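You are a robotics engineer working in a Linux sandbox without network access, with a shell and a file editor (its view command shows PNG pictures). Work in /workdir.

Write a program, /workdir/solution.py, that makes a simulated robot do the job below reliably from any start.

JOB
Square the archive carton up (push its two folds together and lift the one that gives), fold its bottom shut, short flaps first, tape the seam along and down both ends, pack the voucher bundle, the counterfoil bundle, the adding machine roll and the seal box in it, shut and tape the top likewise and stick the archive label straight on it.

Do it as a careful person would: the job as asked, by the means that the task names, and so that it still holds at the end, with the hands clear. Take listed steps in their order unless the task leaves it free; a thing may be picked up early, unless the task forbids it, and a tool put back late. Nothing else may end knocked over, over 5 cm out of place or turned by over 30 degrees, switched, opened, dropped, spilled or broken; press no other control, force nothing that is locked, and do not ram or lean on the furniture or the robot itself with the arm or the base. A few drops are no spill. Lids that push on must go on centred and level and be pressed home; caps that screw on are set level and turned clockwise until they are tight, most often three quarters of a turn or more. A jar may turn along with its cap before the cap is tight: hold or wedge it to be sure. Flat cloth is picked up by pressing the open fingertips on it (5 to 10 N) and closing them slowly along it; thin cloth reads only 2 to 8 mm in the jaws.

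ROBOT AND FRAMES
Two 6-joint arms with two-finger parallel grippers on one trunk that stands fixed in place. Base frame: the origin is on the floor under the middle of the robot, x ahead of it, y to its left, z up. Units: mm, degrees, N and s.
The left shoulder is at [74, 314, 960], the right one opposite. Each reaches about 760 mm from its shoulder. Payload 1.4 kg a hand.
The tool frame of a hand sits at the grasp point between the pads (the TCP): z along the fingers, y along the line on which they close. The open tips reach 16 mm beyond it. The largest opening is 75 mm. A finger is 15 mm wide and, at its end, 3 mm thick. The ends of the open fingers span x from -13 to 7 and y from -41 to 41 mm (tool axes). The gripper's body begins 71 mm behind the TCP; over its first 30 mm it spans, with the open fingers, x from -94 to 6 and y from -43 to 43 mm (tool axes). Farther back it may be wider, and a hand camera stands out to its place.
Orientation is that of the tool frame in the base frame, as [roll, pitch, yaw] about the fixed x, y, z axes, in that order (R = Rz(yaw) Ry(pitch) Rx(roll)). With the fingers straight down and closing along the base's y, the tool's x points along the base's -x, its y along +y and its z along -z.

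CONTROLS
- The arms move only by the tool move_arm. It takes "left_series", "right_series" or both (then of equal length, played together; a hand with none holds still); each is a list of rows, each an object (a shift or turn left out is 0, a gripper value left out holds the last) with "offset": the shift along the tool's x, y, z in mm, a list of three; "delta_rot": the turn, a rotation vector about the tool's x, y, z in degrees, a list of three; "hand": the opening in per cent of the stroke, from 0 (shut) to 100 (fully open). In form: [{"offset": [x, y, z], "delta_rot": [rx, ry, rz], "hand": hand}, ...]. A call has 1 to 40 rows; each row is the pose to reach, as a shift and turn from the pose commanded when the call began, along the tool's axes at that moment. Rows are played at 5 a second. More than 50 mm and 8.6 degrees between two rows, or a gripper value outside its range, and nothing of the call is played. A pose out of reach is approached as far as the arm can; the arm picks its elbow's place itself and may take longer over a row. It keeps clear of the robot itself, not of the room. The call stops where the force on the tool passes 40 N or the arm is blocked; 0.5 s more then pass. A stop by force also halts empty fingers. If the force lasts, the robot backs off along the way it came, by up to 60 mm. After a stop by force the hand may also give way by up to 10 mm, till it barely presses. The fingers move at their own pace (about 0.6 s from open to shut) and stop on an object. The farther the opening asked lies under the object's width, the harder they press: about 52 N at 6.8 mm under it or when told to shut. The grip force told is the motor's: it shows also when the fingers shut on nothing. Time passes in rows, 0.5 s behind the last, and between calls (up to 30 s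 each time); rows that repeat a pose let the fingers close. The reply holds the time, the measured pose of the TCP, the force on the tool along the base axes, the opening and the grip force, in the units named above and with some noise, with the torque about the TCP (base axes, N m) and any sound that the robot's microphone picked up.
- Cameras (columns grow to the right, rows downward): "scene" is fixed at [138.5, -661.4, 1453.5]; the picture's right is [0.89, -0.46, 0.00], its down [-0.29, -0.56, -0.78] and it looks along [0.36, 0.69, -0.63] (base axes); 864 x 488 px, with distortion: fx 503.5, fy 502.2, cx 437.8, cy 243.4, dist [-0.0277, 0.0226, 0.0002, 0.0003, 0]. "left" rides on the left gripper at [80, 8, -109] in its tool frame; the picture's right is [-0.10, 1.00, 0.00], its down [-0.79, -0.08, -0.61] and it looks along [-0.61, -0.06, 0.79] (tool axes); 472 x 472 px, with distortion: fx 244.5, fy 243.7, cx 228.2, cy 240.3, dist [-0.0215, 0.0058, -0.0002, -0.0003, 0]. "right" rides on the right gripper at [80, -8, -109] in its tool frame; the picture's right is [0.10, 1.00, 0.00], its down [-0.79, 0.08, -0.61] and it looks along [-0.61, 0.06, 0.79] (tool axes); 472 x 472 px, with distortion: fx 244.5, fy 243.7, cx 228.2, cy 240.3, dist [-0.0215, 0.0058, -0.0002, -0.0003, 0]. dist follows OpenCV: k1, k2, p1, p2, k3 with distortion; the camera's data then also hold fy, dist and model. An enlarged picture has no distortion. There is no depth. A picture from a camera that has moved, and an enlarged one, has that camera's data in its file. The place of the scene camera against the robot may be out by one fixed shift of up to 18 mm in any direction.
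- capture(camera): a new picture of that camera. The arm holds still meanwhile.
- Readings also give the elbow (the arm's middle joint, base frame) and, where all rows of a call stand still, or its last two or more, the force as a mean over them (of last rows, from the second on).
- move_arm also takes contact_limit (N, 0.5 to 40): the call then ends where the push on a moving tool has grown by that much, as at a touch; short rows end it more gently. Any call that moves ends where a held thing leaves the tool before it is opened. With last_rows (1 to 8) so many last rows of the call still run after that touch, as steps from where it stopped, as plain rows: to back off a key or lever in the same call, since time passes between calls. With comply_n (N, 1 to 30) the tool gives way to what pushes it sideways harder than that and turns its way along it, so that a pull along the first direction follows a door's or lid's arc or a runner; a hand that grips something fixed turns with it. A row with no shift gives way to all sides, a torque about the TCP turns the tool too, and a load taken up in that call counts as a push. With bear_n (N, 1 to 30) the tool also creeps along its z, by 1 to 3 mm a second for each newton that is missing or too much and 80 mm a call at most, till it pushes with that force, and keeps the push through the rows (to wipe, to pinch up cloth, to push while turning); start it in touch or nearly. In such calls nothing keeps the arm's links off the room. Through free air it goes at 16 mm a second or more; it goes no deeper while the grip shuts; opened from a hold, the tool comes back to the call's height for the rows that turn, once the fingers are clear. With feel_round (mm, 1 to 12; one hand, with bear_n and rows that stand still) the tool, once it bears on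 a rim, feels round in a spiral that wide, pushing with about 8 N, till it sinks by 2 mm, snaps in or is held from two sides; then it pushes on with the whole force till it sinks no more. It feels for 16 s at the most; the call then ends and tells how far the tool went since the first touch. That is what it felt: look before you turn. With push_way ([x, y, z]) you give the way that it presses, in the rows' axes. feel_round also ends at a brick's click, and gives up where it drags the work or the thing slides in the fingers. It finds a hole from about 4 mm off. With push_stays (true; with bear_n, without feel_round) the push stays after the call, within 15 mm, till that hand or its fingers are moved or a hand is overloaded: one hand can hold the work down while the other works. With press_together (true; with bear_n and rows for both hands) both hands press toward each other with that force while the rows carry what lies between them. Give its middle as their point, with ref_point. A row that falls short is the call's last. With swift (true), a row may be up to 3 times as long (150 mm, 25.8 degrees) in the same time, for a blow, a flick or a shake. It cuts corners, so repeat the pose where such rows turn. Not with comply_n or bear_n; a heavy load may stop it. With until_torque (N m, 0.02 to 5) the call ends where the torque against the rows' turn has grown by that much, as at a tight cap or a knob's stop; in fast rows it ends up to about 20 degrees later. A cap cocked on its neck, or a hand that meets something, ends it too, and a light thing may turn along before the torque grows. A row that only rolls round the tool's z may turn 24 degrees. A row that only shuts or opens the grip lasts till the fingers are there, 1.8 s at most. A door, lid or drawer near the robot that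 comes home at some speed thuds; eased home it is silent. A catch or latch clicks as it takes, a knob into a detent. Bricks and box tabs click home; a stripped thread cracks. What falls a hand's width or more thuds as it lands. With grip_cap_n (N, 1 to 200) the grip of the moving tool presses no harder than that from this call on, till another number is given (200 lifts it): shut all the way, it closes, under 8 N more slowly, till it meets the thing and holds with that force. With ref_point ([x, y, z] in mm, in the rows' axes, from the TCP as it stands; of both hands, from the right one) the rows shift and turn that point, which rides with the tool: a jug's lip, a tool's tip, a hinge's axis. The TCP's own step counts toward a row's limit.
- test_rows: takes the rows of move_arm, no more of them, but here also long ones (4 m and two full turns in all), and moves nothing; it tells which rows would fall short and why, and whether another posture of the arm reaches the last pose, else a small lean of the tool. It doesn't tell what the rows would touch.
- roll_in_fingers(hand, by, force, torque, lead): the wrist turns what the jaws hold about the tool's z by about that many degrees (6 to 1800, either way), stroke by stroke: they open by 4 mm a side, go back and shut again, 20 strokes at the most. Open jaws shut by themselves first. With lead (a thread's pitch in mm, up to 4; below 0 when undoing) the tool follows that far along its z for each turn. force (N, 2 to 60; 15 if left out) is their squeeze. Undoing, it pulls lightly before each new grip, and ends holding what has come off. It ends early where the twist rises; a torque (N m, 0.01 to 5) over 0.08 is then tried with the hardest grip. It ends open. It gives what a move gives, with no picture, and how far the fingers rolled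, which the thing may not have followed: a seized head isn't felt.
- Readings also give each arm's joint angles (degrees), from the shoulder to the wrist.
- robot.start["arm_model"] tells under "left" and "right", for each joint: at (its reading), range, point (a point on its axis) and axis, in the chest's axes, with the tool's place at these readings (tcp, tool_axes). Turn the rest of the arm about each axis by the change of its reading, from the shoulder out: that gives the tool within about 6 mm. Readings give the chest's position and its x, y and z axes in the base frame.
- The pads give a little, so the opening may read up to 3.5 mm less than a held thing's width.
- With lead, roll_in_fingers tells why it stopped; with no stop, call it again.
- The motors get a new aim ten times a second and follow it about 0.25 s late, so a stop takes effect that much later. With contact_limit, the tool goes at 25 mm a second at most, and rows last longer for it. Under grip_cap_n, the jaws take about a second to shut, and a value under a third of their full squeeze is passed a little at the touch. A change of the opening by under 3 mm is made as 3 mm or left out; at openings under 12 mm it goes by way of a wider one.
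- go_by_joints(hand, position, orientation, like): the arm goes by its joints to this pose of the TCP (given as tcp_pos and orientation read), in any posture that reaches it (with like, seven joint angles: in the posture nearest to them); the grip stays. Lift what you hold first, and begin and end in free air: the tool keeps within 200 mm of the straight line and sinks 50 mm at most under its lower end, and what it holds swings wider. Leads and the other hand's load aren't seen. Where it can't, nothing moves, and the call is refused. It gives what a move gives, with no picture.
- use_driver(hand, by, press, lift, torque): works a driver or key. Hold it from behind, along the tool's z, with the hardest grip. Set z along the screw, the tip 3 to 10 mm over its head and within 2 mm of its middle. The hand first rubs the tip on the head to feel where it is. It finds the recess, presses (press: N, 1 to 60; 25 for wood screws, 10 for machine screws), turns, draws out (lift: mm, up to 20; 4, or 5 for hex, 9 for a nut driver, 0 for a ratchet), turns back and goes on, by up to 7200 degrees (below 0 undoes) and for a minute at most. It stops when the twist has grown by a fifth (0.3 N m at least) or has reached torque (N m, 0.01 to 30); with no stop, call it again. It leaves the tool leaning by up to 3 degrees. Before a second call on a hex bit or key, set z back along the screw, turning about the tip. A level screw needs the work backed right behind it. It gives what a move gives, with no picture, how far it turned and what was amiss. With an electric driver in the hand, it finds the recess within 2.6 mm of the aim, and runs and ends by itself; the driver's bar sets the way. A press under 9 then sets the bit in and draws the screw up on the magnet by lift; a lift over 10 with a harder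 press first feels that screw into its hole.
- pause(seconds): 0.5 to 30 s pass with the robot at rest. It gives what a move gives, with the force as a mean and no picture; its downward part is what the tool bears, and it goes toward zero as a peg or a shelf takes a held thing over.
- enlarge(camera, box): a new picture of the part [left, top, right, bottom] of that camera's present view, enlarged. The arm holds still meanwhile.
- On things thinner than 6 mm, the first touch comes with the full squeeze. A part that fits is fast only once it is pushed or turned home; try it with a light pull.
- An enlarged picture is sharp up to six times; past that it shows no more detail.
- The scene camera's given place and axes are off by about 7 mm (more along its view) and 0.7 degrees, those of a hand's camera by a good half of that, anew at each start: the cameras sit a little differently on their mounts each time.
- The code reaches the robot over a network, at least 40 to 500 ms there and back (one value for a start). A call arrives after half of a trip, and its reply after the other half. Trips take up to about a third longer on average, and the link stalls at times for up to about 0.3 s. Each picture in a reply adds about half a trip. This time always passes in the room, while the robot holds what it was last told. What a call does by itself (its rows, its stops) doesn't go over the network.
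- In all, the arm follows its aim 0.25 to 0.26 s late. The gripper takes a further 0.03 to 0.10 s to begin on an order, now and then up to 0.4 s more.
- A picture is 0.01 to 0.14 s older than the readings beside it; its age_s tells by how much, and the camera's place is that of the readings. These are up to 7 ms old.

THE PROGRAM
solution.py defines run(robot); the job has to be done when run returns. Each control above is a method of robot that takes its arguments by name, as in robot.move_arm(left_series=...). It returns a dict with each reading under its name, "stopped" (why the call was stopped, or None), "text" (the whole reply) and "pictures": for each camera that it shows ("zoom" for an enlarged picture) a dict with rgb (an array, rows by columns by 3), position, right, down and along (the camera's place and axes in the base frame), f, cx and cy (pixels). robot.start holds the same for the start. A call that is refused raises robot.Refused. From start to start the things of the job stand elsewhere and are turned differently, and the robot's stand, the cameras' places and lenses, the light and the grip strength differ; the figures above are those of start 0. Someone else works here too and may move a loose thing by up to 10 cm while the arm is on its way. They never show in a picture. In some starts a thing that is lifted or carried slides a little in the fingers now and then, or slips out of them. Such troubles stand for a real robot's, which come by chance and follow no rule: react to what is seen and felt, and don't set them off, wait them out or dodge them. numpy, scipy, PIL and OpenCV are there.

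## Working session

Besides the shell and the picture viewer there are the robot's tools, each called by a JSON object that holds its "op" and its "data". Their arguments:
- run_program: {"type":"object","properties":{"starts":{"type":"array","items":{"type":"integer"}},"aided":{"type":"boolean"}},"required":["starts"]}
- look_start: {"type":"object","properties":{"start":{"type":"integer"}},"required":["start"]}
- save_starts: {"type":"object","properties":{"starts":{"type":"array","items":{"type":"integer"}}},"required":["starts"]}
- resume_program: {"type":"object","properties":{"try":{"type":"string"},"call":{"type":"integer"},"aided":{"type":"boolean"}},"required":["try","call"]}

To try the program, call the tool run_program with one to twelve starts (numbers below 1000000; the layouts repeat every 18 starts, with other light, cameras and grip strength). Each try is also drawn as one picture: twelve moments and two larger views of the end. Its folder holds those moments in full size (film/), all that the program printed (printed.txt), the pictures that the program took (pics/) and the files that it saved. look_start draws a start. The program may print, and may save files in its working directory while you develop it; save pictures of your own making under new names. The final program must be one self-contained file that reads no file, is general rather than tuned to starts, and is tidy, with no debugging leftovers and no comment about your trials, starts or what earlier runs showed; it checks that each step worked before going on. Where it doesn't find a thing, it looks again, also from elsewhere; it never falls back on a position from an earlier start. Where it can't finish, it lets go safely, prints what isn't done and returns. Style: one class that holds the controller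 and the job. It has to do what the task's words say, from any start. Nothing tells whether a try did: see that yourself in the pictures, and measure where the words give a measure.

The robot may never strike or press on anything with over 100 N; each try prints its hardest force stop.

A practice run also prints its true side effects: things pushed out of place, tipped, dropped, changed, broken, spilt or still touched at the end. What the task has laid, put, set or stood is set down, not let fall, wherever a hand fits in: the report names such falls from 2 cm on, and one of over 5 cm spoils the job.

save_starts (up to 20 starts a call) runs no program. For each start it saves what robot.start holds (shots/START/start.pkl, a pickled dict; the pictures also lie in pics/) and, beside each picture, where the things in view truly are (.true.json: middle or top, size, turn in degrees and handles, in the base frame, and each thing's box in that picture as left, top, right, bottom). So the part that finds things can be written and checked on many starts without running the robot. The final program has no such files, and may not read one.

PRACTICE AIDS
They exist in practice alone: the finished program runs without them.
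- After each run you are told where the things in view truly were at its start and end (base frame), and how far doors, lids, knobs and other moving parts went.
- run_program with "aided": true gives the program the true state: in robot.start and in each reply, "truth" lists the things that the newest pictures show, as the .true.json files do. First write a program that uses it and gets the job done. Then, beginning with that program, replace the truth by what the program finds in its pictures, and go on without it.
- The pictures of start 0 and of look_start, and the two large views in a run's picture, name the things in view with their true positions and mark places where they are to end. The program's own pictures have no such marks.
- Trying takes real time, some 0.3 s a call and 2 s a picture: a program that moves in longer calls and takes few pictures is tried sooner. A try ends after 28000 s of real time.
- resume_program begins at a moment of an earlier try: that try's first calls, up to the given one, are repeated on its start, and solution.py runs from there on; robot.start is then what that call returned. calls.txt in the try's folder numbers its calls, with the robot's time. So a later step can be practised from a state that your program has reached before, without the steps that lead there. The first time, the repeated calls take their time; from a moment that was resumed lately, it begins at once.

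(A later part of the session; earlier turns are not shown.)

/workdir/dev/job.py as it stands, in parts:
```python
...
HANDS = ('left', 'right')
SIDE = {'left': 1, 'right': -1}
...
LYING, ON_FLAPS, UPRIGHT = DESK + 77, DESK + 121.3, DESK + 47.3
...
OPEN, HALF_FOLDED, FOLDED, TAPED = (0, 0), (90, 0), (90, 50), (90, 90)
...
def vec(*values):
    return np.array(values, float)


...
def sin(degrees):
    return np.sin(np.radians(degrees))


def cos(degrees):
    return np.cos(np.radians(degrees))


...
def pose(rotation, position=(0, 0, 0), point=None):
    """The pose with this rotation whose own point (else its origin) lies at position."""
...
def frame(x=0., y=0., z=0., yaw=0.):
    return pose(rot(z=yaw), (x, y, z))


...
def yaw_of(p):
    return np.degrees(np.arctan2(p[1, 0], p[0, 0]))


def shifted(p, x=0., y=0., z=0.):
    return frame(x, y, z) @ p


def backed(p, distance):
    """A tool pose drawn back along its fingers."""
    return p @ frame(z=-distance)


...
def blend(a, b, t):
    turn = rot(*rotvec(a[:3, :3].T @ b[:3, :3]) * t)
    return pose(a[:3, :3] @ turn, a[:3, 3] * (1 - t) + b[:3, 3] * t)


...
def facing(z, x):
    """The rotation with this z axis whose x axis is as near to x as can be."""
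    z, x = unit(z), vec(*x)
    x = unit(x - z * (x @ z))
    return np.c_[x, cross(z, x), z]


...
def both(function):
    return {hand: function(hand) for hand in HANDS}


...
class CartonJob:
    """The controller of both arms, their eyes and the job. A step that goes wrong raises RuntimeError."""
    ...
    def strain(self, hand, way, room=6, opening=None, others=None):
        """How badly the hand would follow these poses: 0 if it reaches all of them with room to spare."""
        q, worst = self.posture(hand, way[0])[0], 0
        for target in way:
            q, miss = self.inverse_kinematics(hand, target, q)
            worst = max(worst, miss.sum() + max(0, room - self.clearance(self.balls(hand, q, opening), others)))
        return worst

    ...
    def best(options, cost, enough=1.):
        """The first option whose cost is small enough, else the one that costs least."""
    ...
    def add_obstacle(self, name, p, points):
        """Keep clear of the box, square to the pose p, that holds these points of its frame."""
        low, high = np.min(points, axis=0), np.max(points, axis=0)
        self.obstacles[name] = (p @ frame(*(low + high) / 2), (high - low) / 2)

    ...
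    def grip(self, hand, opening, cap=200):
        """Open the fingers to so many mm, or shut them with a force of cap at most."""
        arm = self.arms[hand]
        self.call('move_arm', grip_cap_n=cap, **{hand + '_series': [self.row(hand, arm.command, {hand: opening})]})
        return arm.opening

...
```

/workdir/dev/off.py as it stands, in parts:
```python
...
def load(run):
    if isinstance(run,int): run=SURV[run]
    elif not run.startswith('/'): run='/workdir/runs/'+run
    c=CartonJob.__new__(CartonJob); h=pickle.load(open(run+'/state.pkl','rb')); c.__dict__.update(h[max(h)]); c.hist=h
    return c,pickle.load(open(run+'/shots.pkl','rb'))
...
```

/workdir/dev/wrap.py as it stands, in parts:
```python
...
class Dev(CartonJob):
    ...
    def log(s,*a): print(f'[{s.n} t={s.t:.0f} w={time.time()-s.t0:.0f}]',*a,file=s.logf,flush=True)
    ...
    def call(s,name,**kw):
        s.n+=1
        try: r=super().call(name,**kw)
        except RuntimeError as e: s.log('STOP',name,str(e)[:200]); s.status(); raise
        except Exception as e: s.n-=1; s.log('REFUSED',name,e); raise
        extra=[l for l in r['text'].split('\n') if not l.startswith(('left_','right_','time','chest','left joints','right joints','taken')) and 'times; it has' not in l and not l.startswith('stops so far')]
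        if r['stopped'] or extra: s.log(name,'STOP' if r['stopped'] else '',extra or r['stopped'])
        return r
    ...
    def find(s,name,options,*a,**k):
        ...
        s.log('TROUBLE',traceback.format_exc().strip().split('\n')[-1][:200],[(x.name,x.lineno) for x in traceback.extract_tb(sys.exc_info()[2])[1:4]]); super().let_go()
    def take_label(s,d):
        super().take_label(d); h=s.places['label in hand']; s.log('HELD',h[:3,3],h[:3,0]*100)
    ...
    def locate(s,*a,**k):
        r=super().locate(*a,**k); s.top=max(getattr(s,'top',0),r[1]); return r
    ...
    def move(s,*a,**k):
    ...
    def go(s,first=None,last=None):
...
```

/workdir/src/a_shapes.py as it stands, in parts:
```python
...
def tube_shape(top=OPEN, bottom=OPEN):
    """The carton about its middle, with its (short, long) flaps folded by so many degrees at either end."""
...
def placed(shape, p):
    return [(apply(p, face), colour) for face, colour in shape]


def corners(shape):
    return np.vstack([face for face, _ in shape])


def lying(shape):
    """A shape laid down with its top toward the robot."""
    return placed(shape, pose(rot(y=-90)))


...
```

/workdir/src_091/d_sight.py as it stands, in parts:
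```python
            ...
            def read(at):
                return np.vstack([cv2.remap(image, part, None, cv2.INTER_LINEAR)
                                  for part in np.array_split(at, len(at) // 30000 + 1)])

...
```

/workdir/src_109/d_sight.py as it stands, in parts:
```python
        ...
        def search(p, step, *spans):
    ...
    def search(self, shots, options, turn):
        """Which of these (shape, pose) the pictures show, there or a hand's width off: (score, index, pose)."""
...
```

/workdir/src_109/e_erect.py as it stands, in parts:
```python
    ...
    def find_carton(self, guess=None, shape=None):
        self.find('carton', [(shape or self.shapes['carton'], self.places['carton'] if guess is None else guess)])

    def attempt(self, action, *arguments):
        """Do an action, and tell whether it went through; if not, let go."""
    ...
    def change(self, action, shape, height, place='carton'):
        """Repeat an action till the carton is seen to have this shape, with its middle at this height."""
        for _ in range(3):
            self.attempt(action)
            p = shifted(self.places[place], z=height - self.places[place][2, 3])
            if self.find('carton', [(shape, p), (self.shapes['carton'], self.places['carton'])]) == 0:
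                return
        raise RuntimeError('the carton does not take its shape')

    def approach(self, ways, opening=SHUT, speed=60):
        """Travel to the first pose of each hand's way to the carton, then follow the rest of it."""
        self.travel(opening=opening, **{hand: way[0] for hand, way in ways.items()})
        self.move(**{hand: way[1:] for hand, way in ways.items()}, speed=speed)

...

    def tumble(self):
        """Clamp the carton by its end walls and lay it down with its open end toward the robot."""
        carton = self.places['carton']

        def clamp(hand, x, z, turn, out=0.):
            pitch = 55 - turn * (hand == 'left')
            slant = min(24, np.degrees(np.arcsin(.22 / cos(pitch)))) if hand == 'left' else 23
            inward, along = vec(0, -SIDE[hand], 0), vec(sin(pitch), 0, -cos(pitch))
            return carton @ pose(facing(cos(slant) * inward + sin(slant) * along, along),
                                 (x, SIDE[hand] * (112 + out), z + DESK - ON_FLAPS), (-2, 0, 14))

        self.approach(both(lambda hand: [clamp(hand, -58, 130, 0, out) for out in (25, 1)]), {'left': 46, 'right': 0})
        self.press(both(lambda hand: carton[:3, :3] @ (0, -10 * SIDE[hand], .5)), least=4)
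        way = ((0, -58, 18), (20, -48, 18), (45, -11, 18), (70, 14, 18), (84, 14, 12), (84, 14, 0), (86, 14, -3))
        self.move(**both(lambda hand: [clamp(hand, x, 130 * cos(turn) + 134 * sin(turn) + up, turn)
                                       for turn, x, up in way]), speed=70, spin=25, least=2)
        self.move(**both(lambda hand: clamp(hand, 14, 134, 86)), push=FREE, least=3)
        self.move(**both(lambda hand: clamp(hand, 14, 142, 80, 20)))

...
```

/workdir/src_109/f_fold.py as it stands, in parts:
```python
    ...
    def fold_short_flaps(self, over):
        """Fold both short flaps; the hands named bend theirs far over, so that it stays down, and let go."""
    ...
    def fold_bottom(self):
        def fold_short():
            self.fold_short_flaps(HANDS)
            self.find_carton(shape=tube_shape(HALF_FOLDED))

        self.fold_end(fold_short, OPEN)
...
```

```bash
cd /workdir && for k in 217 199 212; do echo == $k; grep -A18 "MARK fold_bottom" runs/117_start$k/log.txt | sed 's/t=[0-9]* w=[0-9]*//; s/ [a-z]*T=[-0-9?]*//g; s/ o0 d[0-9]*//g; s/  */ /g' | cut -c1-170 | head -14; done
```

```text
== 217
[107 ] MARK fold_bottom
[108 ] travel approach 6s l p[426. 98. 980.] q[ 21. 19. 86. 54. 58. -58.] dq1 r p[ 453. -205. 983.] q[ 5. 25. 75. 75. 53. -91.] dq1
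[109 ] fold_short_flaps:1226 l p[429. 73. 981.] lag[ 0. -4. 1.] F[-2. 1. -0.] r p[ 451. -177. 980.] lag[0. 2. 2.] F[-2. -1. -1.]
[109 ] carton [364.0, -47.0, 871.0] -84.0 90 109 backB=1 backW=100 frontB=0 leftB=2 leftW=80 rightB=2 rightW=80
[110 ] fold:1220 l p[430. 41. 979.] lag[2. 8. 0.] F[-1. 2. 0.] r p[ 445. -146. 976.] lag[ 5. -9. 3.] F[ 0. -2. 0.]
[110 ] carton [358.0, -45.0, 871.0] -52.0 90 110 backB=-1 backW=133 frontB=-1 leftB=4 leftW=46 rightB=4 rightW=46
[111 ] fold:1220 l p[427. 19. 961.] lag[6. 9. 6.] F[1. 2. 2.] r p[ 441. -124. 959.] lag[ 6. -9. 8.] F[ 0. -2. 1.]
[111 ] carton [369.0, -33.0, 871.0] -44.0 90 111 backB=-1 backW=152 frontB=-1 leftB=3 leftW=27 rightB=2 rightW=27
[112 ] fold:1220 l p[426. 17. 932.] lag[ 9. -5. 15.] F[-2. 3. 1.] r p[ 441. -120. 935.] lag[ 5. 2. 12.] F[ 1. -1. 2.]
[112 ] carton [369.0, -30.0, 871.0] -40.0 90 112 backB=-1 backW=159 frontB=-1 leftB=2 leftW=20 rightB=2 rightW=20
[113 ] fold:1220 l p[426. 17. 918.] lag[ 9. -12. 9.] F[-1. 2. 7.] r p[ 443. -121. 920.] lag[3. 9. 7.] F[ 0. -2. 6.]
[113 ] carton [371.0, -25.0, 871.0] -39.0 90 113 backB=0 backW=164 frontB=-1 leftB=1 leftW=15 rightB=1 rightW=15
[114 ] fold:1220 l p[427. 22. 909.] lag[ 8. -12. -9.] F[-4. 5. 6.] r p[ 454. -127. 908.] lag[-8. 11. -9.] F[-0. -3. 7.]
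[114 ] carton [380.0, -17.0, 871.0] -33.0 90 114 backB=0 backW=178 frontB=0 leftB=0 leftW=2 rightB=0 rightW=2
== 199
[86 ] MARK fold_bottom
[87 ] travel approach 6s l p[ 432. 80. 1000.] q[ 22. 18. 83. 53. 58. -56.] dq2 r p[ 456. -222. 981.] q[ 2. 27. 72. 78. 53. -95.] dq1
[88 ] fold_short_flaps:1226 l p[435. 54. 999.] lag[ -3. -0. -17.] F[-0. 2. 4.] r p[ 453. -191. 980.] lag[0. 0. 2.] F[ 0. -0. -0.]
[88 ] carton [387.0, -44.0, 871.0] -89.0 90 88 backB=0 backW=102 frontB=0 leftB=8 leftW=77 rightB=0 rightW=77
[89 ] fold:1220 l p[435. 29. 996.] lag[ -1. 5. -16.] F[-1. 3. 4.] r p[ 445. -168. 977.] lag[ 6. -2. 3.] F[ 2. -3. 2.]
[89 ] carton [407.0, -54.0, 871.0] -79.0 90 89 backB=-1 backW=109 frontB=-5 leftB=21 leftW=70 rightB=10 rightW=70
[90 ] fold:1220 l p[436. 5. 986.] lag[ -1. 8. -19.] F[-1. 4. 8.] r p[ 441. -147. 963.] lag[ 9. -2. 3.] F[-2. -4. 3.]
[90 ] carton [421.0, -60.0, 871.0] -72.0 90 90 backB=-1 backW=114 frontB=-15 leftB=35 leftW=65 rightB=9 rightW=65
[91 ] fold:1220 l p[441. -9. 969.] lag[ -4. 6. -22.] F[-1. 3. 11.] r p[ 440. -138. 945.] lag[9. 4. 2.] F[-4. -2. 6.]
[91 ] carton [427.0, -60.0, 871.0] -72.0 90 91 backB=-1 backW=113 frontB=-27 leftB=53 leftW=66 rightB=9 rightW=66
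[92 ] fold:1220 l p[448. -11. 961.] lag[-11. 1. -34.] F[-1. 2. 14.] r p[ 448. -133. 936.] lag[-0. 6. -9.] F[ 0. -2. 9.]
[92 ] carton [435.0, -59.0, 871.0] -72.0 90 92 backB=-2 backW=112 frontB=-32 leftB=58 leftW=67 rightB=11 rightW=67
[93 ] fold:1220 l p[459. -13. 957.] lag[-22. 7. -58.] F[-3. 3. 16.] r p[ 461. -135. 928.] lag[-13. 4. -28.] F[-2. -1. 12.]
[93 ] carton [444.0, -59.0, 869.0] -73.0 91 93 backB=-2 backW=111 frontB=-34 leftB=60 leftW=68 rightB=14 rightW=68
== 212
[180 ] MARK fold_bottom
[181 ] travel approach 5s l p[431. 126. 983.] q[ 17. 16. 89. 55. 55. -62.] dq1 r p[ 458. -180. 983.] q[ 7. 30. 68. 79. 52. -85.] dq1
[182 ] fold_short_flaps:1226 l p[435. 98. 982.] lag[ 0. -3. 0.] F[-1. 0. -1.] r p[ 455. -152. 981.] lag[-0. 3. 1.] F[-0. -1. -0.]
[182 ] carton [368.0, -18.0, 871.0] -81.0 90 182 backB=1 backW=108 frontB=0 leftB=1 leftW=71 rightB=1 rightW=71
[183 ] fold:1220 l p[435. 66. 978.] lag[ 1. 10. 1.] F[-3. 2. -2.] r p[ 448. -121. 978.] lag[ 5. -8. 1.] F[-1. -1. 1.]
[183 ] carton [373.0, -23.0, 871.0] -50.0 90 183 backB=0 backW=136 frontB=0 leftB=3 leftW=43 rightB=3 rightW=43
[184 ] fold:1220 l p[431. 45. 961.] lag[7. 9. 6.] F[0. 1. 1.] r p[447. -99. 962.] lag[ 4. -8. 5.] F[ 2. -1. 1.]
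[184 ] carton [367.0, -12.0, 871.0] -42.0 90 184 backB=-1 backW=152 frontB=0 leftB=2 leftW=27 rightB=2 rightW=27
[185 ] fold:1220 l p[430. 44. 932.] lag[10. -6. 15.] F[-3. 3. 1.] r p[447. -95. 937.] lag[ 3. 3. 10.] F[ 1. -2. 4.]
[185 ] carton [367.0, -9.0, 871.0] -38.0 90 185 backB=-1 backW=158 frontB=-1 leftB=2 leftW=21 rightB=2 rightW=21
[186 ] fold:1220 l p[431. 44. 917.] lag[ 9. -12. 10.] F[1. 2. 6.] r p[449. -96. 919.] lag[ 0. 11. 8.] F[-2. -3. 5.]
[186 ] carton [370.0, -5.0, 871.0] -36.0 90 186 backB=0 backW=164 frontB=0 leftB=1 leftW=15 rightB=1 rightW=15
[187 ] fold:1220 l p[430. 48. 907.] lag[ 10. -12. -8.] F[-7. 7. 6.] r p[ 459. -101. 908.] lag[-10. 12. -9.] F[-0. -4. 6.]
[187 ] carton [377.0, 3.0, 871.0] -30.0 90 187 backB=0 backW=178 frontB=0 leftB=0 leftW=2 rightB=0 rightW=2
```

```bash
cd /workdir
python - <<'E'
import re
s=open('/workdir/src/b_motion.py').read()
for n in ('move','grip','best','strain','firm','held_up'):
    m=re.search(r'    def '+n+r'\(.*?(?=\n    def |\Z)',s,re.S); print(m.group(0).rstrip())
s=open('/workdir/src/a_head.py').read()
for n in ('frame','pose','blend','facing'):
    m=re.search(r'def '+n+r'\(.*?(?=\n\n\n|\Z)',s,re.S); print(m.group(0))
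E
sed -n '/def look_round/,$p' src/d_sight.py | tail -12
python - <<'E'
import re,glob
out=[]
for r in sorted(glob.glob('/workdir/runs/09[679]_start*')):
    L=open(r+'/log.txt').read().split('\n'); w=[]
    for tag in ('MARK stand_tube','MARK fold_bottom'):
        i=[k for k,l in enumerate(L) if tag in l]
        if i:
            m=re.search(r'(leftW|rightW)=(\d+)( |$)',L[i[0]-1]); w.append(m.group(2) if m else '?')
    out.append('>'.join(w))
print(out)
E
```

```text
    def move(self, left=None, right=None, speed=200, spin=40, least=1, **options):
        """Move the hands along straight lines through true poses, one or a list of them for each."""
        ways = {hand: way if isinstance(way, list) else [way]
                for hand, way in zip(HANDS, (left, right)) if way is not None}
        self.play(self.plan(ways, speed, spin, least), **options)
    def grip(self, hand, opening, cap=200):
        """Open the fingers to so many mm, or shut them with a force of cap at most."""
        arm = self.arms[hand]
        self.call('move_arm', grip_cap_n=cap, **{hand + '_series': [self.row(hand, arm.command, {hand: opening})]})
        return arm.opening
    def best(options, cost, enough=1.):
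        """The first option whose cost is small enough, else the one that costs least."""
        tried = []
        for option in options:
            tried.append((cost(option), len(tried), option))
            if tried[-1][0] <= enough:
                break
        return min(tried)[2]
    def strain(self, hand, way, room=6, opening=None, others=None):
        """How badly the hand would follow these poses: 0 if it reaches all of them with room to spare."""
        q, worst = self.posture(hand, way[0])[0], 0
        for target in way:
            q, miss = self.inverse_kinematics(hand, target, q)
            worst = max(worst, miss.sum() + max(0, room - self.clearance(self.balls(hand, q, opening), others)))
        return worst

    @staticmethod
    def firm(self, hand, normal=None):
        """With the next move, make up for the arm's lag, except along the normal of what it touches."""
        arm = self.arms[hand]
        lag = arm.goal_q - arm.q
        if normal is not None:
            slope = normal @ self.jacobian(hand, arm.q, arm.load.contact)[1][:3]
            lag = lag - GIVE * slope * (slope @ lag) / (slope @ (GIVE * slope))
        most = GIVE * (8, 8, 8, 2, 2, 2)
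        arm.next_trim = np.clip(arm.trim + .8 * lag, -most, most)
    def held_up(self, hand):
        return self.where(hand)[2, 3] - self.goal(hand)[2, 3]
def frame(x=0., y=0., z=0., yaw=0.):
    return pose(rot(z=yaw), (x, y, z))
def pose(rotation, position=(0, 0, 0), point=None):
    """The pose with this rotation whose own point (else its origin) lies at position."""
    result = np.eye(4)
    result[:3, :3], result[:3, 3] = rotation, position
    if point is not None:
        result[:3, 3] -= rotation @ vec(*point)
    return result
def blend(a, b, t):
    turn = rot(*rotvec(a[:3, :3].T @ b[:3, :3]) * t)
    return pose(a[:3, :3] @ turn, a[:3, 3] * (1 - t) + b[:3, 3] * t)
def facing(z, x):
    """The rotation with this z axis whose x axis is as near to x as can be."""
    z, x = unit(z), vec(*x)
    x = unit(x - z * (x @ z))
    return np.c_[x, cross(z, x), z]
            self.find(name, [(good_shape(*good), guess)], ['left'], turn, shots)
        voucher, counterfoil = (self.places[name][:3, 3] for name in list(GOODS)[:2])
        board = pose(facing((0, 0, 1), voucher - counterfoil), (voucher + counterfoil) / 2)
        self.add_obstacle('goods board', board, ((-142, -80, -12), (142, 80, 0)))
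        self.find('carton', [(FLAT_SHAPE, frame(455, 40, DESK))], HANDS, 35, shots)

        right = feeder[1, 3] + 95
        left = apply(board, [(x, y, 0) for x in (-140, 140) for y in (-80, 80)])[:, 1].min()
        near, far = feeder[0, 3] - 88, apply(leaflet, (0, -151, 0))[0]
        y = right + 288 + np.clip((left - right - 460) / 3, 0, 20)
        self.places['flat'] = frame(min(480 - .3 * max(y, 0), far - 130), y, DESK)
        self.places['work'] = frame(np.clip(440, near + 112, far - 150), np.clip(-30, right + 144, left - 146))
['91>89', '90>88', '90>90', '90>90', '91>91', '90>92', '91>91', '90>90', '90>91', '90>91', '91>86', '91>93', '90>88', '91>90', '91>85', '90>90', '91>90', '90>90', '90>90', '91>85', '90>90', '90>88', '90>89', '91>88', '90>84', '90>91', '90>91', '90>91', '91>94', '90>86', '91>84', '90>90']
```

```bash
cd /workdir && python - <<'E'
p='src/a_shapes.py'; s=open(p).read()
s=s.replace('''def lying(shape):''','''def skewed_tube(skew):
    """The open carton out of square, with its short walls turned by skew; below 0 is toward lying flat."""
    return placed(tube_shape(), pose(vec((cos(skew), 0, 0), (sin(skew), 1, 0), (0, 0, 1))))


def lying(shape):''')
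open(p,'w').write(s)
p='src/e_erect.py'; s=open(p).read()
s=s.replace('''    def tumble(self):''','''    def measure_skew(self):
        """How far the latest pictures show the standing tube out of square, and its pose."""
        skew, p = 0, self.places['carton']
        for steps, reach, turn in ((range(-60, 13, 12), 40, 20), (range(-8, 9, 4), 16, 8)):
            found = [(*self.locate(self.latest, skewed_tube(skew + step), p, reach, turn), skew + step) for step in steps]
            p, _, skew = max(found, key=lambda item: item[1])
        return skew, p

    def bend_back(self, skew, carton):
        """Take the skewed tube by its short flaps and bend it past square, so that it springs back to it."""
        square = shifted(self.places['work'], z=ON_FLAPS)
        beyond = square @ frame(yaw=-30)

        def way(hand, lean):
            pinch = pose(facing((sin(lean), 0, -cos(lean)), (-1, 0, 0)), (-30 * SIDE[hand], 0, 106))
            stages = ([(blend(carton, beyond, t), skew + (54 - skew) * t) for t in np.linspace(0, 1, 7)]
                      + [(blend(beyond, square, t), 54 * (1 - t)) for t in np.linspace(0, 1, 5)[1:]])
            poses = [p @ frame(0, 113 * SIDE[hand], 0, angle) @ pinch for p, angle in stages]
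            return [backed(poses[0], 60), *poses, backed(poses[-1], 60)]

        del self.obstacles['carton']
        ways = both(lambda hand: way(hand, self.best((20, 5, 35), lambda lean: self.strain(hand, way(hand, lean)))))
        self.add_obstacle('carton', carton, corners(skewed_tube(skew)))
        self.approach(both(lambda hand: ways[hand][:2]), both(lambda hand: 40))
        if min(self.grip(hand, 0) for hand in HANDS) < .8:
            raise RuntimeError('the fingers missed a short flap')
        self.move(**both(lambda hand: ways[hand][2:8]), speed=50, spin=20)
        self.call('pause', seconds=6)
        self.move(**both(lambda hand: ways[hand][8:-1]), speed=50, spin=20)
        self.places['carton'] = square
        for hand in HANDS:
            self.grip(hand, 30)
        self.move(**both(lambda hand: ways[hand][-1]), speed=80)

    def find_tube(self, top):
        """Look for the standing tube, and tell whether it has this top or has been pushed toward lying flat."""
        p = self.places['carton']
        return self.find('carton', [(tube_shape(top), p), (skewed_tube(-48), p @ frame(yaw=35))]) == 0

    def straighten(self):
        """See that the standing tube is square, since a skewed one gives way to a push on its short flaps."""
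        for _ in range(4):
            skew, p = self.measure_skew()
            if abs(skew) < 8:
                return
            self.attempt(self.bend_back, skew, p)
            self.find_tube(OPEN)
        raise RuntimeError('the carton does not stay square')

    def tumble(self):''')
open(p,'w').write(s)
p='src/f_fold.py'; s=open(p).read()
s=s.replace('''            self.fold_short_flaps(HANDS)
            self.find_carton(shape=tube_shape(HALF_FOLDED))
''','''            for _ in range(3):
                self.straighten()
                self.fold_short_flaps(HANDS)
                if self.find_tube(HALF_FOLDED):
                    return
            raise RuntimeError('the short flaps do not fold')
''')
open(p,'w').write(s)
E
grep -n "find_carton(" src/*.py; bash dev/build.sh; cat > dev/tskew.py <<'E'
import sys,pickle,glob,time
sys.path.insert(0,'/workdir/dev')
from wrap import *
from multiprocessing import Pool
def one(run):
    try:
        st=pickle.load(open(f'/workdir/runs/{run}/state.pkl','rb')); shots=pickle.load(open(f'/workdir/runs/{run}/shots.pkl','rb')); finds=pickle.load(open(f'/workdir/runs/{run}/finds.pkl','rb'))
    except Exception as e: return run+' -'
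    n=[int(l[1:].split()[0]) for l in open(f'/workdir/runs/{run}/log.txt') if 'MARK fold_bottom' in l]
    if not n: return run+' -'
    n=n[0]; j=CartonJob.__new__(CartonJob); j.__dict__.update(st[n])
    f=[f for f in finds if f[0]==n][-1]; j.latest=[s for s in shots if s.n in f[1]]
    W=lambda T:[90-T[k]['now'] for k in('left wall','right wall') if k in T and T[k]['n']>=j.latest[0].n-1][:1]
    t=time.process_time(); p=j.places['carton']; T=j.latest[-1].truth
    b,q=j.measure_skew(); out=f"{run} true {-W(T)[0] if W(T) else 99:5.1f} est {b:3d} yawerr {(yaw_of(q)-T['archive carton']['yaw']+45)%90-45:4.1f} {time.process_time()-t:.0f}s"
    f=[f for f in finds if f[0]>n][0]; j.latest=[s for s in shots if s.n in f[1]]; T=j.latest[-1].truth
    r=[j.search(j.latest,[o],25) for o in ((tube_shape(HALF_FOLDED),p),(skewed_tube(-48),p@frame(yaw=35)))]
    out+=f" | after: true {-W(T)[0] if W(T) else 99:5.1f} half {r[0][0]:.2f} flat {r[1][0]:.2f}"
    if r[1][0]>r[0][0]:
        j.places['carton']=r[1][2]; b,q=j.measure_skew(); out+=f" est {b} yaw {yaw_of(q):.0f} yawerr {(yaw_of(q)-T['archive carton']['yaw']+45)%90-45:4.1f}"
    return out
runs=[r.split('/')[-1] for a in sys.argv[1:] for r in sorted(glob.glob(f'/workdir/runs/{a}_start*'))]
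with Pool(2) as P:
    for l in P.imap(one,runs): print(l,flush=True)
E
OMP_NUM_THREADS=1 timeout 570 python dev/tskew.py 117 097 099
```

```text
src/e_erect.py:4:    def find_carton(self, guess=None, shape=None):
src/e_erect.py:72:        self.find_carton(end)
src/e_erect.py:115:        self.find_carton()
src/f_fold.py:214:        self.find_carton()
117_start181 true -14.7 est -16 yawerr -0.8 7s | after: true -57.2 half 0.34 flat 0.32
117_start199 true -18.6 est -20 yawerr  1.2 7s | after: true -17.7 half 0.32 flat 0.35 est -48 yaw 50 yawerr 30.0
117_start200 true  -0.5 est  -4 yawerr -0.2 7s | after: true  -0.7 half 0.48 flat 0.34
117_start205 true  -1.9 est   0 yawerr  0.0 7s | after: true  -2.6 half 0.43 flat 0.31
117_start208 true   1.8 est   4 yawerr  0.5 7s | after: true   1.5 half 0.42 flat 0.30
117_start212 true -18.3 est -20 yawerr -0.6 7s | after: true -51.9 half 0.31 flat 0.48 est -48 yaw 49 yawerr -0.4
117_start214 true   0.9 est   0 yawerr -0.5 7s | after: true   0.9 half 0.46 flat 0.31
117_start217 true -10.0 est -12 yawerr -0.2 6s | after: true -53.4 half 0.36 flat 0.47 est -52 yaw 72 yawerr  0.0
097_start132 true   1.0 est   4 yawerr  0.7 6s | after: true   0.3 half 0.46 flat 0.32
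097_start162 true   1.5 est   0 yawerr -0.7 7s | after: true   1.1 half 0.49 flat 0.33
097_start163 true  -3.6 est  -4 yawerr  0.2 7s | after: true  -2.6 half 0.43 flat 0.30
097_start165 true   3.3 est   4 yawerr  0.6 7s | after: true   2.4 half 0.46 flat 0.30
097_start167 true  -1.3 est   0 yawerr  0.0 7s | after: true  -1.4 half 0.46 flat 0.34
097_start169 true  -0.0 est   0 yawerr  0.0 7s | after: true  -0.0 half 0.42 flat 0.30
097_start170 true  -4.3 est  -4 yawerr -0.2 7s | after: true  -2.5 half 0.50 flat 0.37
097_start171 true   0.5 est   0 yawerr -0.5 7s | after: true   0.3 half 0.43 flat 0.31
097_start172 true   0.1 est  -4 yawerr -0.1 6s | after: true   0.1 half 0.45 flat 0.36
097_start173 true   0.1 est   0 yawerr -0.5 7s | after: true   0.1 half 0.42 flat 0.29
097_start174 true   0.4 est   0 yawerr  0.9 7s | after: true   0.4 half 0.45 flat 0.31
097_start175 true  -4.8 est  -4 yawerr -0.5 7s | after: true  -2.5 half 0.46 flat 0.31
099_start177 true   0.3 est   0 yawerr  0.2 6s | after: true   0.3 half 0.47 flat 0.32
099_start179 true  -1.9 est   0 yawerr  0.0 6s | after: true  -1.9 half 0.46 flat 0.30
099_start180 true  -0.4 est  -4 yawerr -0.5 6s | after: true  -0.5 half 0.48 flat 0.32
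099_start185 true  -1.6 est   0 yawerr -1.0 7s | after: true  -1.7 half 0.43 flat 0.30
099_start188 true  -6.0 est  -4 yawerr  0.0 7s | after: true  -2.5 half 0.48 flat 0.31
099_start189 true   1.1 est   0 yawerr -1.9 6s | after: true   1.1 half 0.44 flat 0.32
099_start190 true   1.9 est   4 yawerr -0.4 7s | after: true   1.9 half 0.46 flat 0.31
099_start191 true   1.6 est   0 yawerr -0.7 7s | after: true   1.3 half 0.51 flat 0.32
099_start192 true   4.0 est   4 yawerr -0.5 7s | after: true   2.2 half 0.47 flat 0.30
099_start193 true  -3.5 est  -4 yawerr  0.6 7s | after: true  -2.6 half 0.49 flat 0.37
099_start194 true  -5.7 est  -4 yawerr  0.9 7s | after: true  -2.5 half 0.49 flat 0.32
099_start195 true   0.1 est   0 yawerr  0.9 7s | after: true  -0.0 half 0.48 flat 0.33
```

```bash
cd /workdir && python - <<'E'
p='src/e_erect.py'; s=open(p).read()
s=s.replace('''    def find_carton(self, guess=None, shape=None):
        self.find('carton', [(shape or self.shapes['carton'], self.places['carton'] if guess is None else guess)])''','''    def find_carton(self, guess=None):
        self.find('carton', [(self.shapes['carton'], self.places['carton'] if guess is None else guess)])''')
s=s.replace("p @ frame(yaw=35))])","p @ frame(yaw=50))])")
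open(p,'w').write(s)
p='dev/wrap.py'; s=open(p).read()
if 'measure_skew' not in s:
    s=s.replace("    def take_label(s,d):","    def measure_skew(s):\n        r=super().measure_skew(); s.log('SKEW',r[0],r[1][:3,3],round(yaw_of(r[1]))); return r\n    def take_label(s,d):")
open(p,'w').write(s)
E
cat > dev/sk.sh <<'X'
#!/bin/bash
cat > /workdir/solution.py <<F
import sys
sys.path.insert(0,'/workdir/dev')
from wrap import *
def run(robot):
    d=Dev(robot,('$1',$2)); d.find_carton(); d.go('fold_bottom','fold_bottom')
F
bash /workdir/dev/build.sh
X
cat > dev/sl.sh <<'X'
#!/bin/bash
sed 's/t=[0-9]* w=[0-9]*//; s/ [a-z]*T=[-0-9?]*//g; s/ d[0-9]*\b//g; s/ q\[[^]]*\]//g; s/\.0,/,/g; s/\.\([] ]\)/\1/g; s/  */ /g; s/ backW=[0-9?]*//' /workdir/runs/$1/log.txt | grep -v "fold:\|plough\|fold_long" | awk '{c=($3=="carton"); if(!(c&&pc)) print; pc=c}' | cut -c1-190 | head -${2:-40}
X
bash dev/sk.sh 117_start217 107
```

```text
(no output)
```

{"op": "resume_program", "data": {"try": "117_start217", "call": 107, "aided": true}}

```text
start 217: the program ran to its end; ended at 324 s after 47 calls; force stops 0; side effects: none; picture: runs/118_start217/film.png
truly, at the start (base frame, mm): archive carton middle [472.0, -55.0, 752.0], turned -85.0 degrees; voucher bundle middle [394.0, 182.0, 776.0], turned -87.0 degrees; archive carton inside top [432.0, -59.0, 828.0], turned -85.0 degrees; counterfoil bundle middle [592.0, 191.0, 774.0], turned -87.0 degrees; adding machine roll middle [491.0, 230.0, 781.0], turned -87.0 degrees; seal box middle [495.0, 143.0, 777.0], turned -87.0 degrees; archive label middle [397.0, -451.0, 837.0], turned -86.0 degrees; archive carton front bottom flap middle [388.0, -62.0, 752.0], turned to 0.0 degrees (shut 90.0, open 0.0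); archive carton back bottom flap middle [400.0, -212.0, 761.0], turned to 0.0 degrees (shut 90.0, open 0.0); archive carton left bottom flap middle [389.0, -27.0, 758.0], turned to 0.0 degrees (shut 90.0, open 0.0); archive carton left wall middle [469.0, -20.0, 758.0], turned to 2.0 degrees (shut 90.0, open 0.0); archive carton back wall middle [484.0, -205.0, 761.0], turned to 178.0 degrees (shut 90.0, open 0.0); archive carton front top flap middle [555.0, -49.0, 752.0], turned to 0.0 degrees (shut 90.0, open 0.0); archive carton left top flap middle [548.0, -14.0, 758.0], turned to 0.0 degrees (shut 90.0, open 0.0); archive carton back top flap middle [567.0, -198.0, 761.0], turned to 0.0 degrees (shut 90.0, open 0.0); stationery drawer middle [464.0, -100.0, 637.0], slid to 0.0 (shut 0.0, open 270.0)
truly, at the end (base frame, mm): archive carton middle [373.0, -51.0, 871.0], turned -90.0 degrees; voucher bundle middle [394.0, 182.0, 776.0], turned -87.0 degrees; counterfoil bundle middle [592.0, 191.0, 774.0], turned -87.0 degrees; adding machine roll middle [491.0, 230.0, 781.0], turned -87.0 degrees; seal box middle [495.0, 143.0, 777.0], turned -87.0 degrees; archive label middle [397.0, -451.0, 837.0], turned -86.0 degrees; label feeder middle [423.0, -450.0, 799.0], turned -86.0 degrees; archive carton right wall middle [449.0, -163.0, 871.0], turned to 89.7 degrees (shut 90.0, open 0.0); archive carton right bottom flap middle [449.0, -125.0, 912.0], turned to 91.9 degrees (shut 90.0, open 0.0); tape board middle [484.0, -516.0, 764.0], turned -86.0 degrees; archive carton right top flap middle [449.0, -163.0, 792.0], turned to 0.9 degrees (shut 90.0, open 0.0); red tape gun middle [548.0, -513.0, 791.0], turned -86.0 degrees; goods board middle [496.0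, 187.0, 764.0], turned -87.0 degrees; archive carton front bottom flap middle [403.0, -51.0, 941.0], turned to 51.3 degrees (shut 90.0, open 0.0); archive carton left wall middle [450.0, 60.0, 871.0], turned to 89.7 degrees (shut 90.0, open 0.0); archive carton back bottom flap middle [497.0, -52.0, 941.0], turned to 51.4 degrees (shut 90.0, open 0.0)
truly, parts that move: archive carton front bottom flap turns from 90 (shut) to 0 (open) degrees: 0 at the start, 0 to 90.4 on the way, 51.3 at the end; archive carton back bottom flap turns from 90 (shut) to 0 (open) degrees: 0 at the start, -6.7 to 90.4 on the way, 51.4 at the end; archive carton left bottom flap turns from 90 (shut) to 0 (open) degrees: 0 at the start, 0 to 163.2 on the way, 92.1 at the end; archive carton left wall turns from 90 (shut) to 0 (open) degrees: 2 at the start, 2 to 135 on the way, 89.7 at the end; archive carton back wall turns from 90 (shut) to 0 (open) degrees: 178 at the start, 45 to 178 on the way, 90.3 at the end; archive carton front top flap turns from 90 (shut) to 0 (open) degrees: 0 at the start, -0.3 to 1.9 on the way, 1 at the end; archive carton left top flap turns from 90 (shut) to 0 (open) degrees: 0 at the start, 0 to 2.6 on the way, 0.9 at the end; archive carton back top flap turns from 90 (shut) to 0 (open) degrees: 0 at the start, 0 to 1.6 on the way, 1 at the end
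```

```bash
cd /workdir && bash dev/sl.sh $(ls runs | tail -1) 45
```

```text
[108 ] travel attempt 2s l p[ 346 129 1077] dq0 r p[ 345 -235 1076] dq1
[111 ] score 0.38 0 from guess [0.5 1.7]
[111 ] FOUND carton 0 [443.5 -52.9 871.3] 3.4 err [ -5.5 -28.9] 3.4 age 0
[111 ] carton [373, -24, 871.0] -90.0 90 111 backB=1 frontB=0 leftB=1 leftW=80 rightB=0 rightW=80
[111 ] MARK fold_bottom
[111 ] SKEW -12 [441.7 -35.8 871.3] 0
[112 ] travel approach 13s l p[ 379 91 1027] dq0 r p[ 451 -152 1034] dq1
[113 ] bend_back:1168 l p[412 82 979] lag[ 0 1 -2] F[ 1 -1 2] o40 r p[ 471 -155 979] lag[ 0 0 -1] F[-0 -0 -0] o40
[113 ] carton [373, -24, 871.0] -90.0 90 113 backB=1 frontB=0 leftB=1 leftW=80 rightB=0 rightW=80
[116 ] bend_back:1171 l p[458 42 979] lag[11 -2 -2] F[-7 2 -2] o3 r p[ 422 -135 978] lag[-11 3 -1] F[5 0 3] o3
[116 ] carton [374, -72, 873.0] -115.0 91 116 backB=0 frontB=0 leftB=1 leftW=135 rightB=2 rightW=135
[118 ] bend_back:1173 l p[412 65 979] lag[-2 2 -2] F[ 2 -2 2] o2 r p[ 475 -159 980] lag[-5 -0 -2] F[-2 -1 -0] o2
[118 ] carton [375, -48, 873.0] -90.0 89 118 backB=0 frontB=0 leftB=0 leftW=89 rightB=0 rightW=89
[121 ] bend_back:1177 l p[ 376 67 1024] lag[-0 -0 3] F[-0 0 -1] o30 r p[ 449 -161 1029] lag[0 2 4] F[-1 -1 -2] o30
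[121 ] carton [371, -49, 871.0] -90.0 90 121 backB=0 frontB=0 leftB=0 leftW=89 rightB=0 rightW=89
[122 ] travel attempt 3s l p[ 344 134 1077] dq0 r p[ 343 -229 1077] dq0
[125 ] score 0.49 0 from guess [4.9 0.5]
[125 ] FOUND carton 0 [442.6 -50.4 871.3] -0.5 err [-4.4 -1.4] -0.5 age 0
[125 ] carton [371, -49, 871.0] -90.0 90 125 backB=0 frontB=0 leftB=0 leftW=89 rightB=0 rightW=89
[125 ] SKEW 0 [442.6 -50.4 871.3] 0
[126 ] travel approach 13s l p[442 103 982] dq0 r p[ 439 -203 983] dq0
[127 ] fold_short_flaps:1280 l p[441 76 982] lag[ 1 -3 0] F[-0 2 -0] o0 r p[ 440 -176 983] lag[-0 3 -0] F[ 1 -1 0] o0
[127 ] carton [371, -50, 871.0] -90.0 90 127 backB=0 frontB=0 leftB=2 leftW=89 rightB=2 rightW=89
[135 ] fold_short_flaps:1284 l p[ 442 73 1011] lag[-1 0 4] F[-1 -1 -0] o0 r p[ 438 -175 1011] lag[1 0 3] F[-2 -1 -1] o0
[135 ] carton [371, -50, 871.0] -90.0 90 135 backB=0 frontB=0 leftB=92 leftW=89 rightB=92 rightW=89
[136 ] travel attempt 2s l p[ 346 130 1077] dq0 r p[ 346 -233 1076] dq0
[139 ] score 0.50 0 from guess [0.7 0 ]
[139 ] FOUND carton 0 [442.6 -51.2 871.3] -0.5 err [-4.4 -1.2] -0.5 age 0
[139 ] carton [371, -50, 871.0] -90.0 90 139 backB=0 frontB=0 leftB=92 leftW=89 rightB=92 rightW=89
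[140 ] travel approach 7s l p[ 331 -52 1008] dq0 r p[ 543 -60 1003] dq1
[141 ] carton [372, -51, 871.0] -90.0 90 141 backB=0 frontB=0 leftB=92 leftW=90 rightB=91 rightW=90
[150 ] travel attempt 3s l p[ 350 120 1067] dq1 r p[ 351 -223 1066] dq0
[153 ] score 0.51 0 from guess [1.2 0.9]
[153 ] FOUND carton 0 [443 -52.3 871.3] 0.5 err [-6 -1.3] 0.5 age 0
[153 ] carton [373, -51, 871.0] -90.0 90 153 backB=51 frontB=51 leftB=92 leftW=89 rightB=91 rightW=89
[154 ] travel go 10s l p[334 373 951] dq0 r p[ 337 -373 953] dq0
[154 ] MARK END
```

```bash
cd /workdir; cat > solution.py <<'F'
import sys
sys.path.insert(0,'/workdir/dev')
from wrap import *
class T(Dev):
    skip=True
    def straighten(s):
        if T.skip: T.skip=False; return
        super().straighten()
def run(robot):
    d=T(robot,('117_start217',107)); d.go('fold_bottom','fold_bottom')
F
```

```text
(no output)
```

{"op": "resume_program", "data": {"try": "117_start217", "call": 107, "aided": true}}

```text
start 217: the program ran to its end; ended at 381 s after 70 calls; force stops 0; side effects: none; picture: runs/119_start217/film.png
truly, at the start (base frame, mm): archive carton middle [472.0, -55.0, 752.0], turned -85.0 degrees; voucher bundle middle [394.0, 182.0, 776.0], turned -87.0 degrees; archive carton inside top [432.0, -59.0, 828.0], turned -85.0 degrees; counterfoil bundle middle [592.0, 191.0, 774.0], turned -87.0 degrees; adding machine roll middle [491.0, 230.0, 781.0], turned -87.0 degrees; seal box middle [495.0, 143.0, 777.0], turned -87.0 degrees; archive label middle [397.0, -451.0, 837.0], turned -86.0 degrees; archive carton front bottom flap middle [388.0, -62.0, 752.0], turned to 0.0 degrees (shut 90.0, open 0.0); archive carton back bottom flap middle [400.0, -212.0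, 761.0], turned to 0.0 degrees (shut 90.0, open 0.0); archive carton left bottom flap middle [389.0, -27.0, 758.0], turned to 0.0 degrees (shut 90.0, open 0.0); archive carton left wall middle [469.0, -20.0, 758.0], turned to 2.0 degrees (shut 90.0, open 0.0); archive carton back wall middle [484.0, -205.0, 761.0], turned to 178.0 degrees (shut 90.0, open 0.0); archive carton front top flap middle [555.0, -49.0, 752.0], turned to 0.0 degrees (shut 90.0, open 0.0); archive carton left top flap middle [548.0, -14.0, 758.0], turned to 0.0 degrees (shut 90.0, open 0.0); archive carton back top flap middle [567.0, -198.0, 761.0], turned to 0.0 degrees (shut 90.0, open 0.0); stationery drawer middle [464.0, -100.0, 637.0], slid to 0.0 (shut 0.0, open 270.0)
truly, at the end (base frame, mm): archive carton middle [371.0, -49.0, 871.0], turned -90.0 degrees; voucher bundle middle [394.0, 182.0, 776.0], turned -87.0 degrees; counterfoil bundle middle [592.0, 191.0, 774.0], turned -87.0 degrees; adding machine roll middle [491.0, 230.0, 781.0], turned -87.0 degrees; seal box middle [495.0, 143.0, 777.0], turned -87.0 degrees; archive label middle [397.0, -451.0, 837.0], turned -86.0 degrees; label feeder middle [423.0, -450.0, 799.0], turned -86.0 degrees; archive carton right wall middle [448.0, -162.0, 871.0], turned to 89.3 degrees (shut 90.0, open 0.0); archive carton right bottom flap middle [448.0, -123.0, 912.0], turned to 91.6 degrees (shut 90.0, open 0.0); tape board middle [484.0, -516.0, 764.0], turned -86.0 degrees; archive carton right top flap middle [448.0, -161.0, 792.0], turned to 1.0 degrees (shut 90.0, open 0.0); red tape gun middle [548.0, -513.0, 791.0], turned -86.0 degrees; goods board middle [496.0, 187.0, 764.0], turned -87.0 degrees; archive carton front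 bottom flap middle [401.0, -49.0, 941.0], turned to 51.3 degrees (shut 90.0, open 0.0); archive carton left wall middle [448.0, 62.0, 871.0], turned to 89.3 degrees (shut 90.0, open 0.0); archive carton back bottom flap middle [495.0, -50.0, 941.0], turned to 51.4 degrees (shut 90.0, open 0.0)
truly, parts that move: archive carton front bottom flap turns from 90 (shut) to 0 (open) degrees: 0 at the start, -2.8 to 90.4 on the way, 51.3 at the end; archive carton back bottom flap turns from 90 (shut) to 0 (open) degrees: 0 at the start, -3.5 to 90.4 on the way, 51.4 at the end; archive carton left bottom flap turns from 90 (shut) to 0 (open) degrees: 0 at the start, -2.5 to 162.1 on the way, 91.4 at the end; archive carton left wall turns from 90 (shut) to 0 (open) degrees: 2 at the start, 2 to 135 on the way, 89.3 at the end; archive carton back wall turns from 90 (shut) to 0 (open) degrees: 178 at the start, 45 to 178 on the way, 90.7 at the end; archive carton front top flap turns from 90 (shut) to 0 (open) degrees: 0 at the start, -0.6 to 1.5 on the way, 0.6 at the end; archive carton left top flap turns from 90 (shut) to 0 (open) degrees: 0 at the start, 0 to 1.2 on the way, 1.2 at the end; archive carton back top flap turns from 90 (shut) to 0 (open) degrees: 0 at the start, -1.9 to 1.2 on the way, 1.1 at the end
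Trouble: the fingers missed a short flap
```

```bash
cd /workdir && bash dev/sl.sh $(ls runs | tail -1) 45 | grep -v travel
```

```text
[107 ] MARK fold_bottom
[109 ] fold_short_flaps:1280 l p[430 73 981] lag[-0 -4 1] F[-2 2 -0] o0 r p[ 451 -178 980] lag[0 3 2] F[ 0 -1 0] o0
[109 ] carton [363, -46, 871.0] -85.0 90 109 backB=1 frontB=0 leftB=2 leftW=80 rightB=2 rightW=80
[117 ] fold_short_flaps:1284 l p[ 429 71 1010] lag[0 0 4] F[-0 -1 -0] o0 r p[ 451 -177 1015] lag[ 1 0 -0] F[-1 -0 -1] o0
[117 ] carton [374, -27, 871.0] -28.0 90 117 backB=0 frontB=0 leftB=1 leftW=41 rightB=1 rightW=41
[121 ] score 0.55 1 from guess [47.4 7.8]
[121 ] FOUND carton 1 [439.3 -5.3 871.3] 62.9 err [ 29.6 -45.5] 0.9 age 0
[121 ] carton [374, -27, 871.0] -28.0 90 121 backB=0 frontB=0 leftB=1 leftW=41 rightB=1 rightW=41
[121 ] SKEW -48 [439.3 -5.3 871.3] 63
[123 ] bend_back:1168 l p[ 317 24 1008] lag[ -8 14 -31] F[-5 -0 12] o40 r p[566 -49 977] lag[ 2 -0 -0] F[-2 0 -0] o40
[123 ] carton [404, -40, 871.0] -28.0 90 123 backB=0 frontB=2 leftB=0 leftW=50 rightB=1 rightW=50
[125 ] TROUBLE RuntimeError: the fingers missed a short flap [('bend_back', 1170)]
[126 ] let_go:1020 l p[313 33 986] lag[-0 1 1] F[ 1 -3 0] o0
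[126 ] carton [385, -21, 871.0] -28.0 90 126 backB=0 frontB=-1 leftB=-1 leftW=43 rightB=0 rightW=43
[127 ] let_go:1024 l p[ 288 31 1071] lag[ 0 -1 0] F[ 1 1 -1] o0
[127 ] carton [385, -21, 871.0] -28.0 90 127 backB=0 frontB=-1 leftB=-1 leftW=43 rightB=0 rightW=43
[128 ] let_go:1020 r p[568 -49 978] lag[ 0 -1 -1] F[2 1 2] o2
[128 ] carton [385, -21, 871.0] -28.0 90 128 backB=0 frontB=-1 leftB=-1 leftW=43 rightB=0 rightW=43
[130 ] let_go:1024 r p[ 544 -54 1059] lag[-1 1 4] F[4 2 2] o14
[130 ] carton [385, -21, 871.0] -28.0 90 130 backB=0 frontB=-1 leftB=-1 leftW=43 rightB=0 rightW=43
[134 ] score 0.43 0 from guess [11.6 5.4]
[134 ] FOUND carton 0 [450 -0.9 871.3] 57.5 err [ 29.3 -47 ] -4.5 age 0
[134 ] carton [385, -21, 871.0] -28.0 90 134 backB=0 frontB=-1 leftB=-1 leftW=43 rightB=0 rightW=43
[134 ] SKEW -44 [451.7 0.9 871.3] 61
[136 ] bend_back:1168 l p[325 46 981] lag[-0 1 -4] F[ 0 -1 1] o40 r p[577 -44 976] lag[ 2 -1 1] F[-4 -2 -1] o40
[136 ] carton [384, -22, 871.0] -28.0 90 136 backB=0 frontB=-1 leftB=-1 leftW=47 rightB=0 rightW=47
[139 ] bend_back:1171 l p[459 42 978] lag[10 -3 -1] F[-6 2 -0] o3 r p[ 424 -135 982] lag[-13 3 -4] F[4 1 1] o2
[139 ] carton [375, -74, 872.0] -115.0 90 139 backB=0 frontB=-1 leftB=2 leftW=135 rightB=1 rightW=135
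[141 ] bend_back:1173 l p[411 66 979] lag[-1 1 -1] F[ 2 -1 2] o2 r p[ 476 -159 981] lag[-6 -1 -4] F[ 1 -1 -0] o2
[141 ] carton [372, -46, 872.0] -89.0 90 141 backB=0 frontB=-1 leftB=0 leftW=89 rightB=0 rightW=89
[144 ] bend_back:1177 l p[ 376 67 1024] lag[-0 -0 3] F[-0 0 -1] o30 r p[ 435 -159 1023] lag[0 0 3] F[-1 -0 -1] o29
[144 ] carton [370, -46, 871.0] -90.0 90 144 backB=0 frontB=-1 leftB=0 leftW=89 rightB=0 rightW=89
[148 ] score 0.51 0 from guess [2.7 0.5]
[148 ] FOUND carton 0 [440.7 -48.9 871.3] -0.5 err [-5.3 -2.9] -0.5 age 0
[148 ] carton [370, -46, 871.0] -90.0 90 148 backB=0 frontB=-1 leftB=0 leftW=89 rightB=0 rightW=89
[148 ] SKEW 0 [440.7 -48.9 871.3] 0
[150 ] fold_short_flaps:1280 l p[438 77 982] lag[ 1 -3 -0] F[-2 2 -1] o0 r p[ 436 -174 981] lag[1 2 1] F[ 1 -1 1] o0
[150 ] carton [370, -48, 871.0] -90.0 90 150 backB=0 frontB=-1 leftB=2 leftW=89 rightB=1 rightW=89
```

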